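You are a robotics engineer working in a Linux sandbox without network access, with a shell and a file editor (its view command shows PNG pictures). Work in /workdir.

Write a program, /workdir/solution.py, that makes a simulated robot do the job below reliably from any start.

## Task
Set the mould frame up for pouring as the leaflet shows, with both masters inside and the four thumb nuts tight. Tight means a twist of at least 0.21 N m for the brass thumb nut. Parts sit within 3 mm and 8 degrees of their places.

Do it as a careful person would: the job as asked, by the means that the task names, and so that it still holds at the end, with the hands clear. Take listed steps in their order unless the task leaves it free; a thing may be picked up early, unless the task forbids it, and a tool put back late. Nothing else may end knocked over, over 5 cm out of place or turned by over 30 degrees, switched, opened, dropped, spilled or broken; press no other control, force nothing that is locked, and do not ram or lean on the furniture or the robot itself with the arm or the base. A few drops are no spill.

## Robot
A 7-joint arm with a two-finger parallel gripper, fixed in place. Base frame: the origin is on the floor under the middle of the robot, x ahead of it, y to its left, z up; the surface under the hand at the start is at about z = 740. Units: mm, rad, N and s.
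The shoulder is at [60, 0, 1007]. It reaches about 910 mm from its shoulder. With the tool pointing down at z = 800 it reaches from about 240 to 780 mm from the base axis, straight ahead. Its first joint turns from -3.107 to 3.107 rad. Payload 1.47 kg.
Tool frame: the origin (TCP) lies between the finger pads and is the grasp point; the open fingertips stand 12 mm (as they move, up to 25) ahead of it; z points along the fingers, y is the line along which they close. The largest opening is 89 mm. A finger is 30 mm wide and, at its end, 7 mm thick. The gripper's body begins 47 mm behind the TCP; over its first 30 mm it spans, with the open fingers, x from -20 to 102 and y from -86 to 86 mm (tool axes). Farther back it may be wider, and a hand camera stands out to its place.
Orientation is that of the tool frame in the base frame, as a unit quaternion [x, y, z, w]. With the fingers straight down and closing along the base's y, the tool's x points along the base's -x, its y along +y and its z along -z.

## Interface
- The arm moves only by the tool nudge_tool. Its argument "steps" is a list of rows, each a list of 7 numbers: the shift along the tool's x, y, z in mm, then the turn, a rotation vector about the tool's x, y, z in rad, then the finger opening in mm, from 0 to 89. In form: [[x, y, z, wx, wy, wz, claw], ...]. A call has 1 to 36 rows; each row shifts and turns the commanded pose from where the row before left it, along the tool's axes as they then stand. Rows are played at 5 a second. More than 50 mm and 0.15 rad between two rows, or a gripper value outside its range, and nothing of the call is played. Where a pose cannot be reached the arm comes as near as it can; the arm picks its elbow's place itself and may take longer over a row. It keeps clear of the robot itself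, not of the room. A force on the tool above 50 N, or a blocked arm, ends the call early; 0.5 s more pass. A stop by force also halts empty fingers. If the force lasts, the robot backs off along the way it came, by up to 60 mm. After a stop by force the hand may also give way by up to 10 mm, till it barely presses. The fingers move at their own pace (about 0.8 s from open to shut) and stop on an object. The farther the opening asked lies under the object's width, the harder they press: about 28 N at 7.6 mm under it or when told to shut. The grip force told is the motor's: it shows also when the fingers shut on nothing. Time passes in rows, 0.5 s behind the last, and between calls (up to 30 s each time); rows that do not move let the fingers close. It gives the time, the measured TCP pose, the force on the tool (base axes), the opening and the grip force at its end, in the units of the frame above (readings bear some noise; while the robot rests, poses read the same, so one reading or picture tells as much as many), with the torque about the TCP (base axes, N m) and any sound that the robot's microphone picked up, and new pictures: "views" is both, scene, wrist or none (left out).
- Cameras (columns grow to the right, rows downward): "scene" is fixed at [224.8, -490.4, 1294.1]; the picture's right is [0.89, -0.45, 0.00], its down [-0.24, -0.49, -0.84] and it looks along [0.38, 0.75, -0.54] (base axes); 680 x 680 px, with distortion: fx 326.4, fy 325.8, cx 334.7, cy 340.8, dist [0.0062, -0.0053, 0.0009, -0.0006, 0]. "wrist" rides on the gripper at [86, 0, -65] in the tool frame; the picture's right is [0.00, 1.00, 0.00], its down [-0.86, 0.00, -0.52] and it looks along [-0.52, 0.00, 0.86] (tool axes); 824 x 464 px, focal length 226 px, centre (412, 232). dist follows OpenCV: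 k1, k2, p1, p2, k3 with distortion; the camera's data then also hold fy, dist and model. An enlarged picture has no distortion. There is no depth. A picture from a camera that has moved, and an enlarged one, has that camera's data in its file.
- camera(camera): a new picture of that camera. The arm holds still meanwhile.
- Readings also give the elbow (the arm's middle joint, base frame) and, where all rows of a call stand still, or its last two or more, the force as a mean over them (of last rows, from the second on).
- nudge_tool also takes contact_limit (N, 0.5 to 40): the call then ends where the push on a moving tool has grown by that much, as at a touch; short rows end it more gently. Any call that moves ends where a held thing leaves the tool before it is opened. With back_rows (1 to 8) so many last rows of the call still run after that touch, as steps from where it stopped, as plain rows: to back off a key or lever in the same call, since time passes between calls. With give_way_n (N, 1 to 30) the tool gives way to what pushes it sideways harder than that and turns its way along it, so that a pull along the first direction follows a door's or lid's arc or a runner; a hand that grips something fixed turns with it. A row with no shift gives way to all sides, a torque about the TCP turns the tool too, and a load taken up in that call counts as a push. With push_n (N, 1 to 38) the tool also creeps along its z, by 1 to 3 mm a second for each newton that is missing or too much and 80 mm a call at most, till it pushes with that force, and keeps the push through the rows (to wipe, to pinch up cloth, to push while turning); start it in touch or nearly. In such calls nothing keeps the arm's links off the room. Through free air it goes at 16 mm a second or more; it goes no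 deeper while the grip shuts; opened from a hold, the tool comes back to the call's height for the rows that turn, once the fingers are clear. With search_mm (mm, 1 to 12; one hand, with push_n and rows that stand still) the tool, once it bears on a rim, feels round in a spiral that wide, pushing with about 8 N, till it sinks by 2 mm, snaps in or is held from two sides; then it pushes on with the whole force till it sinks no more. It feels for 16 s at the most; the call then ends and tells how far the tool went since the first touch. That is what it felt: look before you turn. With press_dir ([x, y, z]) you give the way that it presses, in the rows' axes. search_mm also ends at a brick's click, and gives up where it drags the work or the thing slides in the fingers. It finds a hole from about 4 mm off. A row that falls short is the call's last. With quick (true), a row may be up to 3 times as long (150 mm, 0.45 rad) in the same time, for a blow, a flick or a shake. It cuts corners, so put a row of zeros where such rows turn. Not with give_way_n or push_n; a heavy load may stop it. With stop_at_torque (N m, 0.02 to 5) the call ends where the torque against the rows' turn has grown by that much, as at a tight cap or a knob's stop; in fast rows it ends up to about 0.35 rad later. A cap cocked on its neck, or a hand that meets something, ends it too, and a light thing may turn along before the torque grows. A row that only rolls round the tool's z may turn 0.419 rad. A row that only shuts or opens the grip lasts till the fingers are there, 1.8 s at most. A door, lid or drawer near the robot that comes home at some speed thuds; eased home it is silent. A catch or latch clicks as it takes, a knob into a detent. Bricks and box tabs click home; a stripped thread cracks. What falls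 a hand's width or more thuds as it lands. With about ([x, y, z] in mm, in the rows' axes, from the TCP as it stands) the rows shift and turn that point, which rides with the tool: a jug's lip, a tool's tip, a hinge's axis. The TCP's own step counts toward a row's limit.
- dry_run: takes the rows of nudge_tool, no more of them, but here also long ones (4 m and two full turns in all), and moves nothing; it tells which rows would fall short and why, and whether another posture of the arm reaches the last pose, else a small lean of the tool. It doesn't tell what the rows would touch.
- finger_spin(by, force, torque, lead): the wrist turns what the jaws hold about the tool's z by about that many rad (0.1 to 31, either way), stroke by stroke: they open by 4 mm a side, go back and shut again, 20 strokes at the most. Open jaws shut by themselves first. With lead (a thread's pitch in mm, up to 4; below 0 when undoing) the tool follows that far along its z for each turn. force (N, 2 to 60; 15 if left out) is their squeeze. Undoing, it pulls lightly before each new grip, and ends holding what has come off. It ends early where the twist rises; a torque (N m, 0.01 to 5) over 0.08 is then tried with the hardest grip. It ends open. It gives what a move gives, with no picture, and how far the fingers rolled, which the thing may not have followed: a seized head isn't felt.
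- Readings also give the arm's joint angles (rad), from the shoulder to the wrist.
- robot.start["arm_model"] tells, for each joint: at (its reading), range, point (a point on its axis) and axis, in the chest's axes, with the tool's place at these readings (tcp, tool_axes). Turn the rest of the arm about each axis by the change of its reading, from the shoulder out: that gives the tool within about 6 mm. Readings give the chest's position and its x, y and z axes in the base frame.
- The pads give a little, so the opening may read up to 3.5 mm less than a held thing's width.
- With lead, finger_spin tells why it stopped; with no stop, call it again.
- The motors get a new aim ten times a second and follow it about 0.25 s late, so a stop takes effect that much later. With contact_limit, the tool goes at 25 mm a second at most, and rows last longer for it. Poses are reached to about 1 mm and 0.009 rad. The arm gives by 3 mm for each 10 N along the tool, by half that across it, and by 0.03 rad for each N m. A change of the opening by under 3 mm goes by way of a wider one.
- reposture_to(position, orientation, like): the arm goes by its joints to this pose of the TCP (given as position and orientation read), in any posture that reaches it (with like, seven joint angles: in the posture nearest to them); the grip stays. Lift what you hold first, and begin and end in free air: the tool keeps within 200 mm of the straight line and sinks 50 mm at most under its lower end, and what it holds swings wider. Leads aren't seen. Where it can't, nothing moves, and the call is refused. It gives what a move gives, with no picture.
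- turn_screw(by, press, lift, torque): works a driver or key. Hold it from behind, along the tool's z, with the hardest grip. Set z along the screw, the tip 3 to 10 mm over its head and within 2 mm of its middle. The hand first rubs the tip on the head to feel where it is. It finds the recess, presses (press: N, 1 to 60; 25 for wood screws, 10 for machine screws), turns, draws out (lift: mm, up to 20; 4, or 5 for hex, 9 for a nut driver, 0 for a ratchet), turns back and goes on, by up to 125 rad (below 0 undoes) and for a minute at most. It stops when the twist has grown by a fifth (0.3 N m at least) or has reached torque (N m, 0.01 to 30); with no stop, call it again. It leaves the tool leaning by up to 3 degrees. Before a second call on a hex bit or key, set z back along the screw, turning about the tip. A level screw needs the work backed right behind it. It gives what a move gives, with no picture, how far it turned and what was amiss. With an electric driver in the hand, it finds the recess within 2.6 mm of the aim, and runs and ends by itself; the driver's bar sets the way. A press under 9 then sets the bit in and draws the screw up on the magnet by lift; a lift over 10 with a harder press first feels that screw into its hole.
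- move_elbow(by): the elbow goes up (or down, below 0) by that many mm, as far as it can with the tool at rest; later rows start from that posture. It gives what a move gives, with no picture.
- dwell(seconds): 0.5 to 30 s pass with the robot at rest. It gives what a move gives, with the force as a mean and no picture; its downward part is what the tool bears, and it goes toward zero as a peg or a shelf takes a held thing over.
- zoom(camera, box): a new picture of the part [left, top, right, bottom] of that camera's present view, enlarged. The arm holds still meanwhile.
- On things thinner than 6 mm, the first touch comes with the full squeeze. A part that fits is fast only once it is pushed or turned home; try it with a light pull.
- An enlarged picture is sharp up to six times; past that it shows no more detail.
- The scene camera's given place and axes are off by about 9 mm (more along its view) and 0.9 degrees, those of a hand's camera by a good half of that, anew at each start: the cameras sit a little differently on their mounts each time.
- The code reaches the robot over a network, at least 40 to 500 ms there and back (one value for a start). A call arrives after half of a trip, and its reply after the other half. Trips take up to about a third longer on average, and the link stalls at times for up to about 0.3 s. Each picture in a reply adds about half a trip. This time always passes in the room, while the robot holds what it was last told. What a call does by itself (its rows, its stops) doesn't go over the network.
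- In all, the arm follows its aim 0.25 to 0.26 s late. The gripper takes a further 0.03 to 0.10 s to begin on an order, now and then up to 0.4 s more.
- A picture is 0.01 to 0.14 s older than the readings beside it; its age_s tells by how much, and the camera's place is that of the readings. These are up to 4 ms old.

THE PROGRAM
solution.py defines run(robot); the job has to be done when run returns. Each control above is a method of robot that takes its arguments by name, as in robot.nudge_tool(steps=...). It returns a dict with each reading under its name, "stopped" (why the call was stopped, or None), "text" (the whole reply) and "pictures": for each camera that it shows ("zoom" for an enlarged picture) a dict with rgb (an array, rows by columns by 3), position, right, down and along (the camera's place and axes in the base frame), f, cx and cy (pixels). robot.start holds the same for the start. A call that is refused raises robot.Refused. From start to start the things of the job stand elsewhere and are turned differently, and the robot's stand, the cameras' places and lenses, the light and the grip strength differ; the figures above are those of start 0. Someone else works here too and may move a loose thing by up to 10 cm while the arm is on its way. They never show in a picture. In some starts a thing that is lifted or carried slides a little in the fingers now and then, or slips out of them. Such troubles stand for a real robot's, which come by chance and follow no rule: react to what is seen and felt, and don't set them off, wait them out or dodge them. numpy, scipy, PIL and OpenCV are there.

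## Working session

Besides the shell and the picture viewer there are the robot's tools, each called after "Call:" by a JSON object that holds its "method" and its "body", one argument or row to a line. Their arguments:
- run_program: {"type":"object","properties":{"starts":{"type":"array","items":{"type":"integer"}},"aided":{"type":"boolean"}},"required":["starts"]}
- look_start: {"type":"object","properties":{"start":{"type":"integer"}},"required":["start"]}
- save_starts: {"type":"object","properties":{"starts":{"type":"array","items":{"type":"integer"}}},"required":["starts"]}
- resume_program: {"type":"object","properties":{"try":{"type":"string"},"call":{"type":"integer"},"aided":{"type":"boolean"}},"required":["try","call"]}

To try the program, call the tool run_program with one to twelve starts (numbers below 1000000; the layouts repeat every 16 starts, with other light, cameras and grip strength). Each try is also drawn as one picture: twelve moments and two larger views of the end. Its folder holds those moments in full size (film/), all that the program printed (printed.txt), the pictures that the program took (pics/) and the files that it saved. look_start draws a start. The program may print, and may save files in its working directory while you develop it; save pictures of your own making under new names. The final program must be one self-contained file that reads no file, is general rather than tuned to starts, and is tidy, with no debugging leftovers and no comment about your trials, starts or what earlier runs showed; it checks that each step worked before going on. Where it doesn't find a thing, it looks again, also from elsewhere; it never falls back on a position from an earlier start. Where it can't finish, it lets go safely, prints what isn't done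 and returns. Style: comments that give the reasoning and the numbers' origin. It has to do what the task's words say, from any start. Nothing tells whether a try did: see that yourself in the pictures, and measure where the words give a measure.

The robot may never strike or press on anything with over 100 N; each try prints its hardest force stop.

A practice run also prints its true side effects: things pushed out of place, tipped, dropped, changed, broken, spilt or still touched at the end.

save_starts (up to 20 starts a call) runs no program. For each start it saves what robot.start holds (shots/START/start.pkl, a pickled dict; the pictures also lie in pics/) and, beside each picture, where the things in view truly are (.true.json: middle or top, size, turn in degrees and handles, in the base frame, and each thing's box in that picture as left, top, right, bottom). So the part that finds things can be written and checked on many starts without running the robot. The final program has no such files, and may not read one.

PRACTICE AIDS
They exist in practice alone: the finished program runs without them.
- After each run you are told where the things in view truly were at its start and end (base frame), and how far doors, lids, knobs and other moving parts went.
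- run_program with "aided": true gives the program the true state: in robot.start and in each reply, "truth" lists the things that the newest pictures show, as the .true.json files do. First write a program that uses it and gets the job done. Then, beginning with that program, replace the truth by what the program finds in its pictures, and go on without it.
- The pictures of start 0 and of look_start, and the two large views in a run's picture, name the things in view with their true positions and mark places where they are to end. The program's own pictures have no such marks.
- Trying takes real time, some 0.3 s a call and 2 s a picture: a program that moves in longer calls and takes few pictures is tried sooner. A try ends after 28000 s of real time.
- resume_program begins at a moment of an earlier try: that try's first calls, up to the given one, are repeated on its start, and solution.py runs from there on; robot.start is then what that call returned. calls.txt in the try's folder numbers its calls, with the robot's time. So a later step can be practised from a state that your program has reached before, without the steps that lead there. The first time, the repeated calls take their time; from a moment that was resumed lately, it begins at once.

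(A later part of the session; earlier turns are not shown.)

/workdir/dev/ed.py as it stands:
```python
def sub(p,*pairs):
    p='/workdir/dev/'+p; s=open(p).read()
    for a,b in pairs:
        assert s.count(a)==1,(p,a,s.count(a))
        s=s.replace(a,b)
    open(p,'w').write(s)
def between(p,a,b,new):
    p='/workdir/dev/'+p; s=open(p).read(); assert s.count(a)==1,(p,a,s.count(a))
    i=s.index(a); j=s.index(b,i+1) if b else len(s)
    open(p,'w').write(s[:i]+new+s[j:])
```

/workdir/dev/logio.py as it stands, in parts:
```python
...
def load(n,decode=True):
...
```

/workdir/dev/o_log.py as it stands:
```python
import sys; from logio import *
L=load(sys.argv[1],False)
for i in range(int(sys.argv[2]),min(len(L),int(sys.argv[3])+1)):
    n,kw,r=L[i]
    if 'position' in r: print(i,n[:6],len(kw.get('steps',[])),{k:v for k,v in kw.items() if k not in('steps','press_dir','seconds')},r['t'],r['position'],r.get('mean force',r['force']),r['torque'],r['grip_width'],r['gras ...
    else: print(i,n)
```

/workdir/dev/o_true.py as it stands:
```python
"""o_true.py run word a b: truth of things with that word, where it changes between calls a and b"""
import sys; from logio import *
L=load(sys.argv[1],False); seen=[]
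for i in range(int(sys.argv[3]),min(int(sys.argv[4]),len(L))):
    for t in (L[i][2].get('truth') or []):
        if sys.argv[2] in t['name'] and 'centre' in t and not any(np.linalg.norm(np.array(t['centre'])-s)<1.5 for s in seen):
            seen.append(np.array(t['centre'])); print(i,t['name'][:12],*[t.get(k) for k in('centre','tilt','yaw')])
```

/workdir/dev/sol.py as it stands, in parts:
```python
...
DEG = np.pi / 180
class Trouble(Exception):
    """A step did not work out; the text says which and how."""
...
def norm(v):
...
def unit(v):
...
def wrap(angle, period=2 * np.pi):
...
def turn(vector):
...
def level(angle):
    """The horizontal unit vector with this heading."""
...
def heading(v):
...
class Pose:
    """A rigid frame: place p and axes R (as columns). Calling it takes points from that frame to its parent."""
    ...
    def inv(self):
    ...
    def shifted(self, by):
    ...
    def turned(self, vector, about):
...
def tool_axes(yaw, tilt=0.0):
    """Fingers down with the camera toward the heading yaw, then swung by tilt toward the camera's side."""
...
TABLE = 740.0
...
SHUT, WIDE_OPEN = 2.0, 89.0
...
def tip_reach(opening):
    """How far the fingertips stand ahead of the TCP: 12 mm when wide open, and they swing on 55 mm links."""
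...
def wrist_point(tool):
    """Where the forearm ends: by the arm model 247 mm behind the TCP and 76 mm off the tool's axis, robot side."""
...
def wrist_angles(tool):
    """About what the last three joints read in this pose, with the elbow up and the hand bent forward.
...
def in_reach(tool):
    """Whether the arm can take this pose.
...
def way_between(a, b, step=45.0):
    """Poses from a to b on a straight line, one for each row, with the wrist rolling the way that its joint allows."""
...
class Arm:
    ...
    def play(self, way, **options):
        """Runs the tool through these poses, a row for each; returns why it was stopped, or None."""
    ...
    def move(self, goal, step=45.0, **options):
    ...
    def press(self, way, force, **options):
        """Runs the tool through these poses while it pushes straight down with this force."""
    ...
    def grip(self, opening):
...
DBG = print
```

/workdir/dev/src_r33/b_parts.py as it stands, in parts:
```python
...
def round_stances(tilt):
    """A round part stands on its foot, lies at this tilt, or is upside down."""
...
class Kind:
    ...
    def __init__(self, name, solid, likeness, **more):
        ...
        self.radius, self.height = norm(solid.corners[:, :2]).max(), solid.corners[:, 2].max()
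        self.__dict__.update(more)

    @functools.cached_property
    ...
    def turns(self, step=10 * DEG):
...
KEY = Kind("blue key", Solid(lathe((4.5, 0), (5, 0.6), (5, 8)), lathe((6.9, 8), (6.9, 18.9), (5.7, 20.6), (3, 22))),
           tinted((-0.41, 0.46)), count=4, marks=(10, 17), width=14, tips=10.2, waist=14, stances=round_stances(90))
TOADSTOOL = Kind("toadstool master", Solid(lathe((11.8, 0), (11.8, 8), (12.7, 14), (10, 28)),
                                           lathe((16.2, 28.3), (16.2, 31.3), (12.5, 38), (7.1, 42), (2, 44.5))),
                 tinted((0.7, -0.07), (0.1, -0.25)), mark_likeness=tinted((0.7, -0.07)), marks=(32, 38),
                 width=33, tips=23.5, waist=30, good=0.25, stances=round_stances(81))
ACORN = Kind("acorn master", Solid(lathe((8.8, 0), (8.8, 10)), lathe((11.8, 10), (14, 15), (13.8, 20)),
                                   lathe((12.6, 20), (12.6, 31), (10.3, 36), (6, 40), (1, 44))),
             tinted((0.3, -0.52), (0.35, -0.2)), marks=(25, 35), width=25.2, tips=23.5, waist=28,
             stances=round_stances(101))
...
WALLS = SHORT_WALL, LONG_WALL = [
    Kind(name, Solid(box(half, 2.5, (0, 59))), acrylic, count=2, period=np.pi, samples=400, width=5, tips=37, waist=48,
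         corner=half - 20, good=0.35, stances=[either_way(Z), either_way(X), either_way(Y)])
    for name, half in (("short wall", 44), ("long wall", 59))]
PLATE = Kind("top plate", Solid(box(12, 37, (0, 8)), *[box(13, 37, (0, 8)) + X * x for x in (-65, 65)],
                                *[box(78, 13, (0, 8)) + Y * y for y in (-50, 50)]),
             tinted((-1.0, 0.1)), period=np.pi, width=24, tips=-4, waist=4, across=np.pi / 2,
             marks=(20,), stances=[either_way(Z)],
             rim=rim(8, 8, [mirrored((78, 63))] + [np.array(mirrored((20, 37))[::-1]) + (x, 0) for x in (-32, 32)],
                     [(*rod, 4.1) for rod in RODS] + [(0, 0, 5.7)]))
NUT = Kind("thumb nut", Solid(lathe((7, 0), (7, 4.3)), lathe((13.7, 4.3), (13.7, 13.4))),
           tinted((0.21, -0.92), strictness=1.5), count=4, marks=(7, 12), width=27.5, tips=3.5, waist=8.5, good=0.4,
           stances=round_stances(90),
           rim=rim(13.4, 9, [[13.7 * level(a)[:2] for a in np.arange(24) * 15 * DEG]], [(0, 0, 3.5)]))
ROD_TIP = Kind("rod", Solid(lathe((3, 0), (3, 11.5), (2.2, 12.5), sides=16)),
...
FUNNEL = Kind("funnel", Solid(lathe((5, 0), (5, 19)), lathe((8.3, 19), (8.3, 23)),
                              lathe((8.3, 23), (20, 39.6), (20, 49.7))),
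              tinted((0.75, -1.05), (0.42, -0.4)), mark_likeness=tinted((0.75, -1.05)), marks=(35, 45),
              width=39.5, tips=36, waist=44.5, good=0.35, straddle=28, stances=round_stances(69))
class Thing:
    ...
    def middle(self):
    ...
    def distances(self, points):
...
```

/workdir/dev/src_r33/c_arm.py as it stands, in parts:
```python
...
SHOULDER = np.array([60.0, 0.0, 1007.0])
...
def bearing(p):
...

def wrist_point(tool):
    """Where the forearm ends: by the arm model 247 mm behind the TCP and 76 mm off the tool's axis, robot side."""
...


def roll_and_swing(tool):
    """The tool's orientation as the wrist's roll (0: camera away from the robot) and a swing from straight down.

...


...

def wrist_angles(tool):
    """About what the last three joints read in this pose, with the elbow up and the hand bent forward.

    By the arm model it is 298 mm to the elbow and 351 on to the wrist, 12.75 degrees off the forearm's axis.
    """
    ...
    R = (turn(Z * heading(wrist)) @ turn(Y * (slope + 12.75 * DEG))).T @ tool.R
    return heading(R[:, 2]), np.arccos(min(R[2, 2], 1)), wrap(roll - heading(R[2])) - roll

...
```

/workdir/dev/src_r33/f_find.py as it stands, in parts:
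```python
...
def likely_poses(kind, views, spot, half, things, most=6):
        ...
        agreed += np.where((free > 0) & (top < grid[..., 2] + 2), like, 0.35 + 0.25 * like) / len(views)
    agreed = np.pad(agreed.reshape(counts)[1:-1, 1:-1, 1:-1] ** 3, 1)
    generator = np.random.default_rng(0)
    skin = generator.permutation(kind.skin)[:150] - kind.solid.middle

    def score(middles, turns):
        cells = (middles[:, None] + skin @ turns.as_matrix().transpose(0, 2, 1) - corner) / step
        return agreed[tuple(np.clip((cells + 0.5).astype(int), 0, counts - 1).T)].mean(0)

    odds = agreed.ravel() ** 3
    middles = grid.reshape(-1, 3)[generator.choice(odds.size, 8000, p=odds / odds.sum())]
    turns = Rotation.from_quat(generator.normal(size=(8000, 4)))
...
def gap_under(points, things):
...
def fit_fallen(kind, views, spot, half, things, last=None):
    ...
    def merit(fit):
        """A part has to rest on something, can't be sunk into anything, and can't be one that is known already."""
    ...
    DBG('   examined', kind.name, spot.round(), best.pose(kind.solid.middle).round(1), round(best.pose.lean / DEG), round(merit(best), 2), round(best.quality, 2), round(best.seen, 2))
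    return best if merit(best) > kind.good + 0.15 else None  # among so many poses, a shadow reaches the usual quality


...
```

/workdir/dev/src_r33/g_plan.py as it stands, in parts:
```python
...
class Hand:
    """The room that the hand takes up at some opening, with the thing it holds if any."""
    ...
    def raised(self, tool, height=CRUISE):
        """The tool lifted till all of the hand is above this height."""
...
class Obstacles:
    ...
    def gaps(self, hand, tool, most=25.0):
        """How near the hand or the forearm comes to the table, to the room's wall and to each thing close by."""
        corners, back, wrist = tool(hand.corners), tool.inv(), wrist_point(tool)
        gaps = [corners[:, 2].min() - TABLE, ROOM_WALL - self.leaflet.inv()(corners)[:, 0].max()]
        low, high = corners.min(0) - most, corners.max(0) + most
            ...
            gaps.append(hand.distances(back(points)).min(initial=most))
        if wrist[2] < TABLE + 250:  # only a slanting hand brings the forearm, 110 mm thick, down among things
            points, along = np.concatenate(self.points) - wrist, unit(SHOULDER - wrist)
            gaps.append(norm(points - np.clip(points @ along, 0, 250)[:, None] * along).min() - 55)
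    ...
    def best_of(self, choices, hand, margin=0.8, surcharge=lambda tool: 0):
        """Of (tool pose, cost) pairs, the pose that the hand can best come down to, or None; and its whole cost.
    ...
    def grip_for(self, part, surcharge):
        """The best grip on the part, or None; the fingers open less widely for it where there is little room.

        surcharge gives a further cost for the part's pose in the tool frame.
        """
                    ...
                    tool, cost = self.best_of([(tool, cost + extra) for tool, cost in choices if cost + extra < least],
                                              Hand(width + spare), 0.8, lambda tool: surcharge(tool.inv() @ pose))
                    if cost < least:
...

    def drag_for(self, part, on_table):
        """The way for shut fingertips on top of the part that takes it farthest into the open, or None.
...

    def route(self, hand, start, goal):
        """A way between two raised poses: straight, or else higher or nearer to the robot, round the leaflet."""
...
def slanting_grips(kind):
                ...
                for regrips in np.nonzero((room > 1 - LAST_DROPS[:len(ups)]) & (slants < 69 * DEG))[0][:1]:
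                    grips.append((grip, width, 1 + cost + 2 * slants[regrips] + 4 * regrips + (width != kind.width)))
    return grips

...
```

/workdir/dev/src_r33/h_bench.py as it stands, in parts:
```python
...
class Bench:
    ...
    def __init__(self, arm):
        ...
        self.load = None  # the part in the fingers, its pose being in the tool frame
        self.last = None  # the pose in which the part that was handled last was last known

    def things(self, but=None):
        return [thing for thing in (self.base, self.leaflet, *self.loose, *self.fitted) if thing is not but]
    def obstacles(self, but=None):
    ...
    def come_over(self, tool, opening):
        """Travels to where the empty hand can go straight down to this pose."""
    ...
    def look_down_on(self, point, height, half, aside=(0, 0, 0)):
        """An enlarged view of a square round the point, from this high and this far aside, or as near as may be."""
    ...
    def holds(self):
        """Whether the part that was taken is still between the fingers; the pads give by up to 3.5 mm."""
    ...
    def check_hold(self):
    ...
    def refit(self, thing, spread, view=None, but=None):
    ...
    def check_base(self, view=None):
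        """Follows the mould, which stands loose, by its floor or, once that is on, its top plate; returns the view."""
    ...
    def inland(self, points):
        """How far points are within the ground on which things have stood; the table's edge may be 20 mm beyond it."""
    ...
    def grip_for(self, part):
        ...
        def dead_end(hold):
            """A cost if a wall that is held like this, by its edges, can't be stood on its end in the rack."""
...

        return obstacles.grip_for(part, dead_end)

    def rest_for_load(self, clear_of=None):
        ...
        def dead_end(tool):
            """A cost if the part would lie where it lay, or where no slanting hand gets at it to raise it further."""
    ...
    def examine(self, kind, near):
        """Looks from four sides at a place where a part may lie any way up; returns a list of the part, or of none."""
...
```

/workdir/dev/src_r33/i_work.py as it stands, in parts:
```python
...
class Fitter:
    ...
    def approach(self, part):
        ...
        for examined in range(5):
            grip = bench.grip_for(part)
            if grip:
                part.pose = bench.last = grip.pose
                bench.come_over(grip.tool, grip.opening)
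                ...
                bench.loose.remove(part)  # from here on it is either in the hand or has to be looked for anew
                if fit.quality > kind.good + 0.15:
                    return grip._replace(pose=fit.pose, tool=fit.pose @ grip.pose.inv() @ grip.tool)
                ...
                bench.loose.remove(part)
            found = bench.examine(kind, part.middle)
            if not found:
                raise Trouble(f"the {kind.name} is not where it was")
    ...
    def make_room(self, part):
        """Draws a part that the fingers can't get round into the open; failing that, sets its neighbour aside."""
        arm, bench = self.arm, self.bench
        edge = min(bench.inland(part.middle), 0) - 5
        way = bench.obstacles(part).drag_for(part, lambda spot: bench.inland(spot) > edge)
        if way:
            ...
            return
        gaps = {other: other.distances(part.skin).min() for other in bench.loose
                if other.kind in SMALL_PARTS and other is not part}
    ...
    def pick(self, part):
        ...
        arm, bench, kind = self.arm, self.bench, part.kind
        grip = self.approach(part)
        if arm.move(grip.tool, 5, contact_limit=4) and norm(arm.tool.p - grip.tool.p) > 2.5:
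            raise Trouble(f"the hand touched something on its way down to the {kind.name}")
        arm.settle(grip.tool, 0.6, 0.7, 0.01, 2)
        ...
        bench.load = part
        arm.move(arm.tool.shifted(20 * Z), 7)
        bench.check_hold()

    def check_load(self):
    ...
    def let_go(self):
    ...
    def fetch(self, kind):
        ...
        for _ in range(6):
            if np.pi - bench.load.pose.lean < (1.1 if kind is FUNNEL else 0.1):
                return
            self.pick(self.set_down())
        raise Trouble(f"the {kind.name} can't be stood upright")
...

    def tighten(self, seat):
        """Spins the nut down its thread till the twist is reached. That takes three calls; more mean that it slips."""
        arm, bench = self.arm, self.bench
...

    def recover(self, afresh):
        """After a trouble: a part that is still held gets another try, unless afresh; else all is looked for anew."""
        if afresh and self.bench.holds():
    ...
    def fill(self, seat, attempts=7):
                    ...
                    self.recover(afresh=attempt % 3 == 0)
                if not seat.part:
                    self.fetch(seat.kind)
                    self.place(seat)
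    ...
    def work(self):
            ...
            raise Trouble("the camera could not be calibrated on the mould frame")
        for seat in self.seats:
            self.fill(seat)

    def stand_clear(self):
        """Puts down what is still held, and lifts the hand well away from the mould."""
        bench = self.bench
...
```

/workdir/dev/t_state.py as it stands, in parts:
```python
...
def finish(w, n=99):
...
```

View /tmp/m.png

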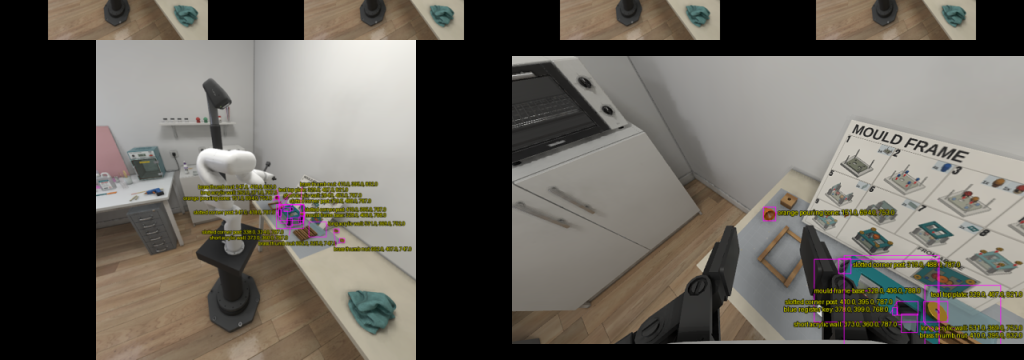

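```bash
cd /workdir/dev; export OMP_NUM_THREADS=1; python3 - <<'E'
from logio import *
from sol import *
import glob
def fk(am,q):
    J=am['joints'] if 'joints' in am else am
    T=Pose(); pts=[]
    for j,a in zip(J,q):
        pts.append(T(np.array(j['point'],float)))
        T=T@Pose().turned(np.array(j['axis'])*(a-j['at']),np.array(j['point'],float))
    return np.array(pts)+(0,0,1007)
def wp2(tool):
    twist=wrist_angles(tool)[0]
    return twist
for run in ('33_7','33_9','32_14','33_2'):
    L=load(run,False); am=L[0][2]['arm_model']; last=None
    for i,(n,kw,r) in enumerate(L):
        if 'position' not in r: continue
        t=Pose(r['position'],Rotation.from_quat(r['orientation']).as_matrix())
        w=wrist_point(t)
        if w[2]<TABLE+190 and (last is None or i-last>12 or i in (1073,1137)) and t.p[2]<805:
            last=i; P=fk(am,r['joint angles']); print(run,i,'model',w.round(),'true-model',(P[5]-w).round(),'j5,j6',r['joint angles'][4:6],'twist,bend',np.round(wrist_angles(t)[:2],2),'j3',r['joint angles'][2])
E
```

```text
Traceback (most recent call last):
  File "<stdin>", line 21, in <module>
  File "<stdin>", line 8, in fk
TypeError: string indices must be integers, not 'str'
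```

```bash
cd /workdir/dev; export OMP_NUM_THREADS=1; cat > o_fk.py <<'E'
from logio import *
from sol import *
def fk(am,q):
    while isinstance(am,dict): am=am['joints'] if 'joints' in am else list(am.values())[0]
    T=Pose(); pts=[]
    for j,a in zip(am,q):
        pts.append(T(np.array(j['point'],float)))
        T=T@Pose().turned(np.array(j['axis'])*(a-j['at']),np.array(j['point'],float))
    return np.array(pts)+(0,0,1007)
if __name__=='__main__':
  for run in ('33_7','33_9','32_14','33_2'):
    L=load(run,False); am=L[0][2]['arm_model']; last=None
    for i,(n,kw,r) in enumerate(L):
        if 'position' not in r: continue
        t=Pose(r['position'],Rotation.from_quat(r['orientation']).as_matrix())
        w=wrist_point(t)
        if w[2]<TABLE+190 and (last is None or i-last>12 or i in (1073,1137)) and t.p[2]<805:
            last=i; P=fk(am,r['joint angles']); print(run,i,'model',w.round(),'true-model',(P[5]-w).round(),'j5,j6',r['joint angles'][4:6],'twist,bend',np.round(wrist_angles(t)[:2],2),'j3',r['joint angles'][2])
E
python3 o_fk.py
```

```text
Traceback (most recent call last):
  File "/workdir/dev/o_fk.py", line 18, in <module>
    last=i; P=fk(am,r['joint angles']); print(run,i,'model',w.round(),'true-model',(P[5]-w).round(),'j5,j6',r['joint angles'][4:6],'twist,bend',np.round(wrist_angles(t)[:2],2),'j3',r['joint angles'][2])
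              ~~^^^^^^^^^^^^^^^^^^^^^^
  File "/workdir/dev/o_fk.py", line 7, in fk
    pts.append(T(np.array(j['point'],float)))
                          ~^^^^^^^^^
TypeError: 'float' object is not subscriptable
```

```bash
cd /workdir/dev; export OMP_NUM_THREADS=1; python3 -c "
from logio import *
print(str(load('33_7',False)[0][2]['arm_model'])[:900])"
```

```text
{'at': [1.39103, 0.0829, 0.03211, 1.6427, -0.00279, 1.41581, -1.71793], 'range': [[-3.05433, 3.05433], [-2.02458, 2.05949], [-3.05433, 3.05433], [-0.05236, 3.15905], [-3.05433, 3.05433], [-1.65806, 3.10669], [-3.05433, 3.05433]], 'point': [[60.0, 0.0, 0.0], [60.0, 0.0, 0.0], [64.3, 23.9, 292.0], [72.0, 75.6, 287.6], [123.7, 422.2, 311.4], [123.7, 422.2, 311.4], [134.8, 497.4, 214.4]], 'axis': [[0.0, 0.0, 1.0], [-0.9839, 0.1788, 0.0], [0.0148, 0.0816, 0.9966], [-0.9891, 0.1472, 0.0027], [0.145, 0.9773, -0.1543], [-0.9892, 0.1468, 0.0], [0.0, 0.0001, -1.0]], 'slides': [False, False, False, False, False, False, False], 'tcp': [134.8, 497.4, 64.6], 'tool_axes': [[-1.0, 0.0002, 0.0], [0.0002, 1.0, 0.0001], [0.0, 0.0001, -1.0]]}
```

```bash
cd /workdir/dev; export OMP_NUM_THREADS=1; python3 - <<'E'
from ed import *
sub('o_fk.py',("    while isinstance(am,dict): am=am['joints'] if 'joints' in am else list(am.values())[0]\n","    am=[dict(point=p,axis=a,at=t) for p,a,t in zip(am['point'],am['axis'],am['at'])]\n"))
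E
python3 o_fk.py
```

```text
33_7 1073 model [138. 427. 878.] true-model [ 68.   3. -10.] j5,j6 [-0.641, -0.7] twist,bend [2.72 0.69] j3 -0.04
33_7 1137 model [142. 416. 884.] true-model [ 74.   4. -13.] j5,j6 [-0.696, -0.735] twist,bend [2.67 0.72] j3 -0.049
33_9 361 model [ 639. -185.  897.] true-model [12. 20. 28.] j5,j6 [0.572, 1.794] twist,bend [0.73 1.85] j3 0.264
32_14 143 model [672. -77. 914.] true-model [ 3. 10. 16.] j5,j6 [0.295, 1.372] twist,bend [0.96 1.56] j3 0.742
32_14 276 model [648. 250. 921.] true-model [ 4. -7.  9.] j5,j6 [-0.171, 1.316] twist,bend [-0.94  1.45] j3 -0.768
32_14 320 model [665. 103. 875.] true-model [13. 15. 47.] j5,j6 [1.225, 0.527] twist,bend [1.75 0.71] j3 0.407
32_14 334 model [673. -86. 890.] true-model [ 8. 14. 28.] j5,j6 [0.763, 1.541] twist,bend [1.03 1.63] j3 0.326
32_14 443 model [584. -83. 905.] true-model [22. 17. 45.] j5,j6 [1.105, 1.086] twist,bend [1.32 1.22] j3 0.286
33_2 426 model [ 113. -356.  904.] true-model [ 60. -18.  43.] j5,j6 [0.993, 1.511] twist,bend [0.74 1.26] j3 -0.476
33_2 718 model [ 175. -192.  829.] true-model [ 4.  2. -0.] j5,j6 [0.033, -1.356] twist,bend [-3.13  1.36] j3 -0.007
```

```bash
cd /workdir/dev; export OMP_NUM_THREADS=1; python3 - <<'E'
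from ed import *
between('src/c_arm.py','def wrist_point(tool):','def roll_and_swing','''def forearm_axes(wrist):
    """The forearm's axes, z along it, when it ends at this point with the elbow up.

    By the arm model it is 298 mm to the elbow and 351 on to the wrist, 12.75 degrees off the forearm's axis.
    """
    far = norm(wrist - SHOULDER)
    slope = np.arccos((wrist - SHOULDER)[2] / far) + np.arccos(min((far ** 2 + 351 ** 2 - 298 ** 2) / (702 * far), 1))
    return turn(Z * bearing(wrist)) @ turn(Y * (slope + 12.75 * DEG))


def wrist_point(tool, rounds=0):
    """Where the forearm ends: by the arm model 247 mm behind the TCP and 76 mm off the tool's axis, robot side.

    With the hand askew, that offset swings round with the forearm; each round takes that into account more closely.
    """
    ahead = tool.R[:, 2]
    behind = tool.p - 247 * ahead
    side = level(bearing(behind))
    for k in range(rounds + 1):
        out = forearm_axes(behind - 76 * side)[:, 2] if k else side
        out = unit(out - ahead * (out @ ahead))
        side = out * np.sign(out @ side)
    return behind - 76 * side


''')
between('src/c_arm.py','def wrist_angles(tool):','    return heading(R[:, 2]), np.arccos','''def wrist_angles(tool):
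    """About what the last three joints read in this pose, with the elbow up and the hand bent forward."""
    R, roll = forearm_axes(wrist_point(tool)).T @ tool.R, roll_and_swing(tool)[0]
''')
sub('o_fk.py',("(P[5]-w).round(),","(P[5]-w).round(),(P[5]-wrist_point(t,1)).round(),(P[5]-wrist_point(t,3)).round(),"))
E
./build.sh; python3 o_fk.py | cut -c1-120
```

```text
2226 solution.py
33_7 1073 model [138. 427. 878.] true-model [ 68.   3. -10.] [10.  3.  2.] [3. 1. 1.] j5,j6 [-0.641, -0.7] twist,bend [2
33_7 1137 model [142. 416. 884.] true-model [ 74.   4. -13.] [10.  3.  2.] [4. 1. 1.] j5,j6 [-0.696, -0.735] twist,bend 
33_9 361 model [ 639. -185.  897.] true-model [12. 20. 28.] [-7. -7. -7.] [-3. -4. -4.] j5,j6 [0.572, 1.794] twist,bend 
32_14 143 model [672. -77. 914.] true-model [ 3. 10. 16.] [-10. -11. -17.] [ -7.  -9. -13.] j5,j6 [0.295, 1.372] twist,b
32_14 276 model [648. 250. 921.] true-model [ 4. -7.  9.] [ -8.   7. -13.] [ -6.   6. -10.] j5,j6 [-0.171, 1.316] twist,
32_14 320 model [665. 103. 875.] true-model [13. 15. 47.] [ -9.   0. -14.] [-3. -0. -6.] j5,j6 [1.225, 0.527] twist,bend
32_14 334 model [673. -86. 890.] true-model [ 8. 14. 28.] [-6. -5. -9.] [-3. -2. -5.] j5,j6 [0.763, 1.541] twist,bend [1
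32_14 443 model [584. -83. 905.] true-model [22. 17. 45.] [-10.  -3. -10.] [-3. -1. -4.] j5,j6 [1.105, 1.086] twist,bend
33_2 426 model [ 113. -356.  904.] true-model [ 60. -18.  43.] [-0.  0. -0.] [ 8. -5.  2.] j5,j6 [0.993, 1.511] twist,be
33_2 718 model [ 175. -192.  829.] true-model [ 4.  2. -0.] [-0. -0. -0.] [-0.  0. -0.] j5,j6 [0.033, -1.356] twist,bend
```

```bash
cd /workdir/dev; export OMP_NUM_THREADS=1; python3 o_true.py 33_4 toad 200 800; python3 o_true.py 33_4 'frame base' 200 800; python3 o_log.py 33_4 784 787 | cut -c1-200;  python3 o_log.py 33_2 614 617 | cut -c1-200; grep -E '^ 61[0-7] ' ../runs/033_start2/out.txt | cut -c1-160
```

```text
200 toadstool ma [287.0, -54.0, 762.0] 0 148.0
204 toadstool ma [287.0, -54.0, 783.0] 1 148.0
205 toadstool ma [286.0, -55.0, 884.0] 1 148.0
206 toadstool ma [458.0, -22.0, 884.0] 1 59.0
211 toadstool ma [458.0, -22.0, 804.0] 1 60.0
212 toadstool ma [458.0, -21.0, 791.0] 1 60.0
213 toadstool ma [458.0, -21.0, 784.0] 1 60.0
214 toadstool ma [458.0, -21.0, 780.0] 1 60.0
786 toadstool ma [456.0, -22.0, 786.0] 3 60.0
787 toadstool ma [461.0, -7.0, 777.0] 65 33.0
200 mould frame  [458.0, -43.0, 788.0] 0 -88.0
786 mould frame  [456.0, -44.0, 794.0] 3 -88.0
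787 mould frame  [460.0, -39.0, 788.0] 0 -89.0
784 nudge_ 4 {'contact_limit': 4} 1217.5 [505.5, 22.7, 857.8] [-0.2, -0.1, -0.8] [0.04, -0.04, 0.02] 41.2 0.0  
785 nudge_ 1 {} 1218.7 [505.0, 23.0, 857.6] [-0.61, 0.41, 0.01] [0.02, 0.04, -0.05] 28.1 23.8  
786 nudge_ 3 {} 1219.9 [501.4, 20.0, 869.0] [-3.1, -4.2, -14.0] [-0.09, 0.07, 0.01] 28.1 23.5  
787 nudge_ 1 {} 1221.2 [507.7, 22.7, 906.7] [0.4, 0.0, 0.1] [0.03, 0.01, 0.0] 18.1 0.0 stopped in row 1: the held thing left the tool; the commande 
614 zoom
615 nudge_ 7 {'contact_limit': 4} 939.9 [430.8, -186.2, 771.0] [-0.7, -0.2, -0.1] [0.03, -0.04, 0.02] 65.8 0.0  
616 nudge_ 1 {} 941.8 [431.7, -186.2, 773.2] [-0.89, 0.65, 3.79] [-0.08, 0.2, -0.05] 56.8 16.3  
617 nudge_ 3 {} 943.0 [431.1, -186.3, 780.4] [0.3, -1.0, 0.1] [0.0, -0.02, 0.02] 50.0 0.0 stopped in row 3: the held thing left the tool; the commande 
 614 short wall [ 442. -180.  751.] seen [-0.7 -0.3  0. ] 0.85 0.98 w 59.0 66.0 tilt 90 16 gap 3.6
 616    width 56.8 [-0.9  0.6  3.8] [1.1 0.  2. ] 16.3 [-0.3  0.3 -0.3  2.3  0.5  0.8 -1. ]
 617 TROUBLE the short wall has left the fingers | stopped in row 3: the held thing left th 50.0
```

```bash
cd /workdir/dev; export OMP_NUM_THREADS=1; python3 - <<'E'
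from ed import *
sub('src/g_plan.py',
("        corners, back, wrist = tool(hand.corners), tool.inv(), wrist_point(tool)\n","        corners, back = tool(hand.corners), tool.inv()\n"),
("""        if wrist[2] < TABLE + 250:  # only a slanting hand brings the forearm, 110 mm thick, down among things
""","""        if wrist_point(tool)[2] < TABLE + 250:  # a slanting hand brings the forearm, 110 mm thick, down among things
            wrist = wrist_point(tool, 2)
"""))
between('src/g_plan.py','    def drag_for(self','    def route(self','''    def shifts_for(self, part, on_table):
        """Ways to slide the part into the open, best first: the spot that leads it, and its motion 5 mm at a time.

        A wall that is led by one end swings about the other. A round part soon rolls out from under a finger.
        """
        kind, skin, shifts = part.kind, part.skin, []
        points = np.concatenate(self.points)
        others = cKDTree(points[points[:, 2] > skin[:, 2].min() + 3, :2])
        deepest = min(gap_under(skin, self.things), 0) - 1.5
        for x, way in itertools.product({0, kind.corner, -kind.corner}, np.arange(24) * 15 * DEG):
            spot, moves = part.middle + x * part.pose.R[:, 0], [Pose()]
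            swing = np.sign(x) * np.cross(part.pose.R[:, 0], level(way))[2] / (kind.radius + abs(x))
            for length in range(5, 150 if kind.period else 26, 5):
                moves = moves + [Pose().turned(Z * np.arctan(swing * length), spot).shifted(length * level(way))]
                there = moves[-1](skin[::3])
                if gap_under(there, self.things) < deepest or not on_table(moves[-1](part.middle)):
                    break
                room = np.minimum(others.query(there[:, :2])[0] / 16, 1)
                shifts.append((room.min() + 2 * room.mean() - length / 500 - abs(x) / 500, spot, moves))
        return [shift[1:] for shift in sorted(shifts, key=lambda shift: -shift[0])[:40:3]]

    def shove_for(self, part, on_table):
        """The way for shut fingertips that slide the part into the open, or None; and whether they are on top of it.

        Pushing from behind is the surer way, as a part follows a finger on top of it only by friction.
        """
        hand, skin = Hand(SHUT), part.skin
        for on_top, (spot, moves) in itertools.product((False, True) if part.kind.period else (True,),
                                                       self.shifts_for(part, on_table)):
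            ahead, tools = unit(moves[1](spot) - spot), []
            rear = min(skin[abs((skin - spot) @ np.cross(Z, ahead)) < 14], key=lambda point: point @ ahead)
            for yaw, tilt in itertools.product(heading(ahead) + np.arange(24) * 15 * DEG, (0, 0.3, 0.6)):
                tips = Pose(R=tool_axes(yaw, tilt)) @ Pose(-Z * tip_reach(SHUT))
                if on_top:
                    for aside in (0, -10, 10, -15, 15):
                        tool = tips.shifted(spot + 90 * Z + aside * tips.R[:, 0])
                        for _ in range(5):  # down onto the part
                            tool = tool.shifted(-Z * hand.distances(tool.inv()(skin)).min())
                        tools.append((tool, 2 * tilt + abs(aside) / 20))
                elif len(moves) > 4:  # the first 10 mm only bring the fingers up to it
                    for depth in (20, 10, 5):
                        tool = hand.raised(tips.shifted(rear - 19 * ahead - depth * Z), TABLE + 1.5)
                        tools.append((tool, 2 * tilt + abs(level(yaw) @ ahead) + 5 / depth))
            tool, _ = self.best_of(tools, hand, 1, lambda tool: 0 if all(
                in_reach(move @ tool) and self.gaps(hand, move @ tool).min() > 1 for move in moves[::-3]) else np.inf)
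            if tool:
                return [move @ tool for move in moves], on_top
        return None, False

''')
sub('src/i_work.py',
("""            grip = bench.grip_for(part)
            if grip:
""","""            grip, was = bench.grip_for(part), part.middle
            if grip:
"""),
("""            found = bench.examine(kind, part.middle)
""","""            found = bench.examine(kind, part.middle) or norm(part.middle - was) > 30 and bench.examine(kind, was)
"""),
('"""Draws a part that the fingers can\'t get round into the open;','"""Slides a part that the fingers can\'t get round into the open;'),
("""        grip = self.approach(part)
""","""        grip = self.approach(part)
        bench.failed_grips.append(grip.tool)  # till it has worked
"""),
("""        arm.move(arm.tool.shifted(20 * Z), 7)
        bench.check_hold()
""","""        if arm.move(arm.tool.shifted(20 * Z), 5, contact_limit=6) and bench.holds():  # the plate weighs under 3 N
            arm.move(grip.tool, 3, contact_limit=8)
            self.let_go()
            raise Trouble(f"the {kind.name} is caught on something")
        bench.check_hold()
        bench.failed_grips.pop()
"""),
("""            if np.pi - bench.load.pose.lean < (1.1 if kind is FUNNEL else 0.1):
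                return
""","""            slant, aside = np.pi - bench.load.pose.lean, abs(bench.load.middle[0])
            if slant < 1.1 if kind is FUNNEL else slant < 0.1 and aside < 15:
                return
"""),
("""                if not seat.part:
                    self.fetch""","""                if seat.kind is NUT and not seat.part:
                    self.adopt_nut(seat)
                if not seat.part:
                    self.fetch"""),
("""    def tighten(self, seat):
""",'''    def adopt_nut(self, seat):
        """Takes a nut that has dropped right onto the start of its thread as placed; it may not come off again."""
        bench, place = self.bench, self.bench.base.pose @ seat.pose
        for nut in [thing for thing in bench.loose if thing.kind is NUT and thing.pose.lean < 0.2]:
            if (abs(nut.pose.p - place(Z * THREAD)) < 3.5).all():
                tool = Pose(place(Z * (NUT.tips + tip_reach(NUT.width))), tool_axes(bearing(place.p) + 0.9))
                seat.part, seat.tool, nut.pose = nut, bench.base.pose.inv() @ tool, place
                seat.felt_home, seat.rolled = False, 0.0
                bench.loose.remove(nut)
                bench.fitted.append(nut)

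    def tighten(self, seat):
'''),
("""    def recover(self, afresh):
""",'''    def check_contents(self):
        """Looks whether a falling part has knocked a key or a master out of its hole, and if so puts that back."""
        bench = self.bench
        view = bench.check_base(bench.look_down_on(bench.base.pose(Z * 50), 190, 85))
        for seat in [seat for seat in self.seats if seat.kind in (KEY, ACORN, TOADSTOOL)]:
            fit = bench.refit(seat.part, (0.6, 0.6, 0, 0, 0, 0), view)
            DBG('   contents', seat.kind.name, (fit.pose.p - seat.part.pose.p).round(1), round(fit.quality, 2), round(fit.seen, 2))
            if fit.seen > 0.5 and fit.quality < seat.kind.good:
                bench.fitted.remove(seat.part)
                bench.last, seat.part, seat.done = seat.part.pose, None, False
                self.fill(seat)

    def recover(self, afresh):
'''),
("""        for seat in self.seats:
            self.fill(seat)
""","""        for seat in self.seats:
            if seat.kind is PLATE:
                self.check_contents()
            self.fill(seat)
"""))
between('src/i_work.py','        way = bench.obstacles(part).drag_for','        gaps = {other:','''        way, on_top = bench.obstacles(part).shove_for(part, lambda spot: bench.inland(spot) > edge)
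        if way:
            bench.come_over(way[0], SHUT)
            if not arm.move(way[0].shifted(6 * on_top * Z), 5, contact_limit=4):
                if on_top:
                    arm.move(way[0].shifted(-2 * Z), 1.2, contact_limit=2)
                    slowly = way[:1] * 5 + way_between(way[0], way[-1], 2)
                    arm.press([tool.shifted(arm.tool.p - way[0].p) for tool in slowly], 3)
                else:
                    arm.play(way, contact_limit=3)
                DBG('   DRAGS', part.kind.name, on_top, (way[-1].p - way[0].p).round(), round(wrap(way[-1].yaw - way[0].yaw) / DEG), (arm.tool.p - way[0].p).round(1), round(180 - way[0].lean / DEG), bool(arm.reply['stopped']))
                reached = min(way, key=lambda tool: norm((tool.p - arm.tool.p)[:2]))
                part.pose = bench.last = reached @ way[0].inv() @ part.pose
            return
''')
sub('src/h_bench.py',
("""        self.last = None  # the pose in which the part that was handled last was last known
""","""        self.last = None  # the pose in which the part that was handled last was last known
        self.failed_grips = []  # tool poses that did not get hold of a part
"""),
("""        return obstacles.grip_for(part, dead_end)
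""","""        def tried(tool):
            \"\"\"A cost for each grip much like this one that has failed; the first may have been bad luck.\"\"\"
            return 0.9 * sum(norm(tool.p - other.p) < 8 and abs(tool.R[:, 1] @ other.R[:, 1]) > 0.95
                             and tool.R[:, 2] @ other.R[:, 2] > 0.97 for other in self.failed_grips) ** 2

        return obstacles.grip_for(part, lambda tool, pose: dead_end(tool.inv() @ pose) + tried(tool))
"""))
sub('src/g_plan.py',
("surcharge gives a further cost for the part's pose in the tool frame.","surcharge gives a further cost for the tool's pose and the part's."),
("lambda tool: surcharge(tool.inv() @ pose))","lambda tool: surcharge(tool, pose))"))
sub('src/b_parts.py',
("        self.__dict__.update(more)\n","        self.sure = more.get(\"good\", self.good) + 0.15  # the same where a shadow might pass for it\n        self.__dict__.update(more)\n"),
("           stances=round_stances(90),\n           rim","           sure=0.45, stances=round_stances(90),\n           rim"))
sub('src/i_work.py',("if fit.quality > kind.good + 0.15:","if fit.quality > kind.sure:"))
sub('src/f_find.py',
("""    return best if merit(best) > kind.good + 0.15 else None  # among so many poses, a shadow reaches the usual quality
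""","""    if kind is NUT and abs(best.pose.R[2, 2]) > 0.9:  # from above, only its height tells on which side its hub is
        best.pose = min(best.pose, best.pose @ Pose(Z * 17.7, turn(X * np.pi)),
                        key=lambda pose: abs(gap_under(pose(kind.solid.corners), things) - 0.5))
    return best if merit(best) > kind.sure else None
"""),
("""    agreed = np.pad(agreed.reshape(counts)[1:-1, 1:-1, 1:-1] ** 3, 1)
""","""    agreed = np.pad(agreed.reshape(counts)[1:-1, 1:-1, 1:-1], 1)
"""),
("""    def score(middles, turns):
        cells = (middles[:, None] + skin @ turns.as_matrix().transpose(0, 2, 1) - corner) / step
        return agreed[tuple(np.clip((cells + 0.5).astype(int), 0, counts - 1).T)].mean(0)

    odds = agreed.ravel() ** 3
""","""    # A thin sheet fits into the coloured space in many ways, but in only one does the colour end all round its edge.
    fringe = skin[:60] / (abs(skin[:60]) / (kind.solid.size / 2 + 6))[:, ::2].max(1, keepdims=True) * (1, 0, 1)

    def shares(points, middles, turns, lowest):
        cells = (middles[:, None] + points @ turns.as_matrix().transpose(0, 2, 1) - corner) / step
        return agreed[tuple(np.clip((cells + 0.5).astype(int), lowest, counts - 1 - lowest).T)]

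    def score(middles, turns):
        inside = (shares(skin, middles, turns, 0) ** 3).mean(0)
        return inside * (1.3 - shares(fringe, middles, turns, 1).mean(0)) if kind in WALLS else inside

    odds = agreed.ravel() ** 9
"""))
E
./build.sh; timeout 570 python3 o_eval.py wall 29 32 33;  N=100 python3 o_exam.py 33_2:963,1117,1180 33_4:592,761,668 | cut -c1-100
```

```text
2299 solution.py
32_9:882 long wall WRONG ([584.8, 186.7, 777.1], 55, 0.52) true ([582.0, 184.0, 779.0], 45)
33_1:641 short wall NOTRUTH ([406.4, 207.7, 751.8], 103, 0.85) true None
33_9:575 short wall MISSED None true ([531.0, 185.0, 785.0], 46)
33_9:599 short wall MISSED None true ([531.0, 185.0, 785.0], 46)
33_9:612 short wall NOTRUTH ([598.8, 197.9, 777.0], 173, 0.63) true None
33_9:689 short wall WRONG ([580.4, 113.1, 755.2], 90, 0.83) true ([531.0, 185.0, 785.0], 46)
33_9:725 short wall MISSED None true ([531.0, 185.0, 785.0], 46)
{'none': 12, 'ok': 36, 'WRONG': 2, 'NOTRUTH': 2, 'MISSED': 3} mean s 4.4
33_2 963 thumb nut (array([ 484.9, -186.1,  746.7]), 180, 0.78, 1.0) 6 s
33_2 1117 thumb nut (array([ 356.8, -400.6,  753. ]), 90, 0.54, 1.0) 5 s
33_2 1180 thumb nut (array([ 536.1, -227.4,  746.8]), 180, 0.84, 0.77) 5 s
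33_4 592 thumb nut (array([398. , -28.6, 831.8]), 180, 0.58, 1.0) 7 s
33_4 761 thumb nut (array([505.9,  23.4, 836.8]), 0, 0.66, 1.0) 6 s
33_4 668 thumb nut (array([ 464.4, -419.1,  747.6]), 0, 0.81, 1.0) 4 s
```

```bash
cd /workdir/dev; export OMP_NUM_THREADS=1; python3 - <<'E'
from ed import *
sub('src/i_work.py',
("""        if arm.move(arm.tool.shifted(20 * Z), 5, contact_limit=6) and bench.holds():  # the plate weighs under 3 N
""","""        # No part weighs over 3 N; a first stop may only mean that the fingertips had been pressing on the table.
        if all(arm.move(grip.tool.shifted(20 * Z), 5, contact_limit=6) and bench.holds() for _ in range(2)):
"""))
between('src/h_bench.py','        def tried(tool):','        return obstacles.grip_for(part, lambda','''        def tried(tool):
            """A cost if a grip much like this one has failed, which may have been bad luck once, but not twice."""
            failures = sum(norm(tool.p - other.p) < 8 and abs(tool.R[:, 1] @ other.R[:, 1]) > 0.95
                           and tool.R[:, 2] @ other.R[:, 2] > 0.97 for other in self.failed_grips)
            return 0.9 * failures if failures < 2 else np.inf

''')
sub('src/g_plan.py',
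("""                    grips.append((grip, width, 1 + cost + 2 * slants[regrips] + 4 * regrips + (width != kind.width)))
""","""                    cost += 1 + 2 * slants[regrips] + 4 * regrips + (width != kind.width) + 0.5 * bool(handle.p[0])
                    grips.append((grip, width, cost))
"""))
E
python3 o_log.py 33_12 566 568 | cut -c1-150; python3 o_log.py 33_12 607 610 | cut -c1-150
cat > t_tmp.py <<'E'
def run(robot):
    import glob, pickle
    # pick the saved state of this start by the base's true place
    w = carry_on(robot, open('/workdir/dev/state.txt').read().split()[0]); finish(w, int(open('/workdir/dev/state.txt').read().split()[1]))
E
echo "033_start1/state561.pkl 1" > state.txt; cd ..; dev/build.sh dev/t_state.py dev/t_tmp.py
```

```text
566 nudge_ 1 {} 749.7 [240.5, 532.5, 774.3] [-0.2, 0.7, -0.2] [-0.02, 0.0, 0.01] 38.1 0.0  
567 nudge_ 1 {} 751.0 [240.6, 532.3, 774.3] [0.21, -0.06, 0.03] [0.01, 0.03, 0.01] 24.0 23.4  
568 nudge_ 3 {} 752.2 [239.3, 532.2, 793.9] [-0.2, -0.9, -2.7] [0.02, 0.02, 0.01] 24.0 23.5  
607 nudge_ 1 {} 812.5 [241.9, 532.7, 775.1] [0.14, 0.14, 0.43] [-0.02, -0.02, -0.01] 23.9 23.8  
608 nudge_ 3 {} 813.8 [242.6, 533.8, 795.9] [-0.4, -1.1, -3.6] [0.04, 0.0, 0.02] 23.9 23.1  
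609 nudge_ 4 {} 815.2 [240.4, 535.0, 885.2] [-0.1, 0.7, -4.0] [0.01, 0.0, -0.03] 23.9 23.3  
610 nudge_ 14 {} 818.6 [397.0, 377.2, 888.7] [0.2, 0.4, -3.1] [-0.01, -0.04, 0.01] 23.9 23.0  
2325 solution.py
```

Call:
{"method": "resume_program", "body": {
  "try": "033_start1",
  "call": 561,
  "aided": true
}}

```text
start 1: the program ran to its end; ended at 1148 s after 170 calls; force stops 0; side effects: none; picture: runs/035_start1/film.png
truly, at the start (base frame, mm): mould frame base middle [380.0, 338.0, 788.0], turned -51.0 degrees; toadstool master middle [320.0, 206.0, 762.0], turned -157.0 degrees; acorn master middle [404.0, 99.0, 762.0], turned -170.0 degrees; blue register key middle [533.0, 96.0, 751.0], turned -42.0 degrees; blue register key middle [539.0, 0.0, 751.0], turned 60.0 degrees; blue register key middle [377.0, 158.0, 751.0], turned -4.0 degrees; blue register key middle [712.0, 155.0, 751.0], turned 43.0 degrees; slotted corner post middle [138.0, 525.0, 770.0], turned 142.0 degrees; slotted corner post middle [124.0, 350.0, 770.0], turned -167.0 degrees; slotted corner post middle [90.0, 398.0, 770.0], turned 46.0 degrees; slotted corner post middle [229.0, 294.0, 770.0], turned -65.0 degrees; short acrylic wall middle [466.0, 162.0, 778.0], turned -51.0 degrees; short acrylic wall middle [495.0, 185.0, 778.0], turned -51.0 degrees; long acrylic wall middle [523.0, 209.0, 778.0], turned -51.0 degrees; long acrylic wall middle [552.0, 232.0, 778.0], turned -51.0 degrees; teal top plate middle [201.0, 431.0, 758.0], turned -43.0 degrees
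truly, at the end (base frame, mm): mould frame base middle [380.0, 338.0, 788.0], turned -51.0 degrees; toadstool master middle [366.0, 355.0, 779.0], turned -47.0 degrees; acorn master middle [395.0, 320.0, 779.0], turned -151.0 degrees; blue register key middle [382.0, 288.0, 768.0], turned 89.0 degrees; blue register key middle [378.0, 388.0, 768.0], turned 159.0 degrees; blue register key middle [331.0, 350.0, 768.0], turned -36.0 degrees; blue register key middle [429.0, 326.0, 768.0], turned -28.0 degrees; slotted corner post middle [460.0, 319.0, 787.0], turned 129.0 degrees; slotted corner post middle [378.0, 420.0, 787.0], turned -139.0 degrees; slotted corner post middle [382.0, 256.0, 787.0], turned 38.0 degrees; slotted corner post middle [300.0, 356.0, 787.0], turned -142.0 degrees; short acrylic wall middle [339.0, 388.0, 787.0], turned 39.0 degrees; short acrylic wall middle [422.0, 288.0, 787.0], turned -141.0 degrees; long acrylic wall middle [522.0, 207.0, 778.0], turned -50.0 degrees; long acrylic wall middle [551.0, 231.0, 778.0], turned -50.0 degrees; teal top plate middle [201.0, 431.0, 758.0], turned -43.0 degrees
0 troubles
```

```bash
cd /workdir; cat > dev/sh.sh <<'E'
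#!/bin/bash
# sh.sh run [start] : short trace
for d in $(printf "/workdir/runs/%03d_start" $1)${2:-*}; do echo "== ${d##*start}"; grep -E "DROPPED|GAVE UP|TROUBLE|examined|DRAGS|ROOM|set down|Error|${3:-XXXX}" $d/out.txt | grep -v 'harness' | sed 's/  */ /g; s/in mould frame/mf/; s/\[[^]]* 740\.\] //' | cut -c1-${W:-110}; done
E
chmod +x dev/sh.sh; dev/sh.sh 35 '*' 'seen|sits'; echo "033_start7/state691.pkl 1" > dev/state.txt
```

```text
== 1
 7 DRAGS short wall True [-85. -85. 0.] -35 [-84.7 -85.1 -19.1] 0 False
 20 examined short wall [421.8 234.2 773.4] 89 0.18 0.2 0.86
 32 examined short wall [434.4 251.4 755.9] 105 0.9 0.9 0.98
 35 DRAGS short wall False [-18. -18. 0.] 0 [-18.2 -18.1 0.5] 0 False
 48 examined short wall [421.4 239.6 755.5] 73 0.9 0.9 0.91
 53 DRAGS short wall True [-71. -71. 0.] -27 [-70.5 -71.6 -20. ] 0 False
 66 examined short wall [393.7 196.1 742.7] 90 0.89 0.89 0.94
 70 short wall [394. 196. 743.] seen [-0.5 0.6 0. ] 0.9 1.0 w 59.0 73.0 tilt 90 22 gap 1.8
 83 set down 90 [549.3 84.9 742.8] [-0.5 0.1 0.4] 22 True [ 0.5 0.4 -0.3 2.2 -0.5 0.5 -1.4]
 89 short wall [549. 85. 743.] seen [ 0.2 -0.1 0. ] 0.95 1.0 w 59.0 73.0 tilt 90 62 gap 13.4
 105 set down 90 [466.9 161.9 792.8] [0.5 1.3 0.8] 28 False [ 0.8 0.5 -0.4 1.7 0.1 1.4 -0.3]
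 111 short wall [467. 162. 792.] seen [ 0.3 -1.2 0. ] 0.87 0.69 w 5 19 tilt 28 62 gap 11.6
 143 set down 0 [465.4 159.9 784. ] [-1.2 0. 6.6] 27 True [ 0.5 0.3 -0.4 2.1 0.6 1.1 0.7]
 149 short wall [466. 160. 778.] seen [-0.5 -0.1 0. ] 0.83 0.65 w 5 19 tilt 0 0 gap 24.6
 170 sits [ 0.66 -0.08 1.33] 1.3 0.91 0.49
```

Call:
{"method": "resume_program", "body": {
  "try": "033_start7",
  "call": 691,
  "aided": true
}}

```text
start 7: the program ran to its end; ended at 1822 s after 582 calls; force stops 0; side effects: frame wall is still touched; picture: runs/036_start7/film.png
truly, at the start (base frame, mm): mould frame base middle [329.0, 408.0, 788.0], turned -47.0 degrees; toadstool master middle [502.0, 199.0, 762.0], turned -106.0 degrees; acorn master middle [53.0, 594.0, 762.0], turned -144.0 degrees; blue register key middle [522.0, 143.0, 751.0], turned -82.0 degrees; blue register key middle [639.0, 347.0, 751.0], turned 162.0 degrees; blue register key middle [417.0, 152.0, 751.0], turned -102.0 degrees; blue register key middle [302.0, 266.0, 751.0], turned -22.0 degrees; slotted corner post middle [166.0, 380.0, 770.0], turned 38.0 degrees; slotted corner post middle [208.0, 792.0, 770.0], turned 13.0 degrees; slotted corner post middle [338.0, 213.0, 770.0], turned 10.0 degrees; slotted corner post middle [21.0, 523.0, 770.0], turned 52.0 degrees; short acrylic wall middle [427.0, 267.0, 778.0], turned -45.0 degrees; short acrylic wall middle [453.0, 293.0, 778.0], turned -45.0 degrees; long acrylic wall middle [479.0, 319.0, 778.0], turned -45.0 degrees; long acrylic wall middle [505.0, 345.0, 778.0], turned -45.0 degrees; teal top plate middle [186.0, 553.0, 758.0], turned -49.0 degrees
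truly, at the end (base frame, mm): mould frame base middle [329.0, 408.0, 788.0], turned -47.0 degrees; toadstool master middle [314.0, 424.0, 779.0], turned 27.0 degrees; acorn master middle [345.0, 391.0, 779.0], turned 129.0 degrees; blue register key middle [279.0, 417.0, 768.0], turned -99.0 degrees; slotted corner post middle [321.0, 490.0, 787.0], turned -45.0 degrees; slotted corner post middle [410.0, 395.0, 787.0], turned -139.0 degrees; slotted corner post middle [248.0, 421.0, 787.0], turned 42.0 degrees; slotted corner post middle [337.0, 326.0, 787.0], turned 47.0 degrees; short acrylic wall middle [285.0, 455.0, 787.0], turned 43.0 degrees; short acrylic wall middle [373.0, 361.0, 787.0], turned 44.0 degrees; long acrylic wall middle [291.0, 374.0, 787.0], turned 133.0 degrees; long acrylic wall middle [515.0, 260.0, 790.0], turned -44.0 degrees; teal top plate middle [186.0, 553.0, 758.0], turned -49.0 degrees; orange pouring cone middle [149.0, 711.0, 765.0], turned -101.0 degrees; brass thumb nut middle [572.0, 236.0, 747.0], turned -146.0 degrees; brass thumb nut middle [692.0, 325.0, 747.0], turned 177.0 degrees
_hole
    raise Trouble(f"the {self.bench.load.kind.name} finds no way into its place")
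<run_path>.Trouble: the long wall finds no way into its place

7 troubles
```

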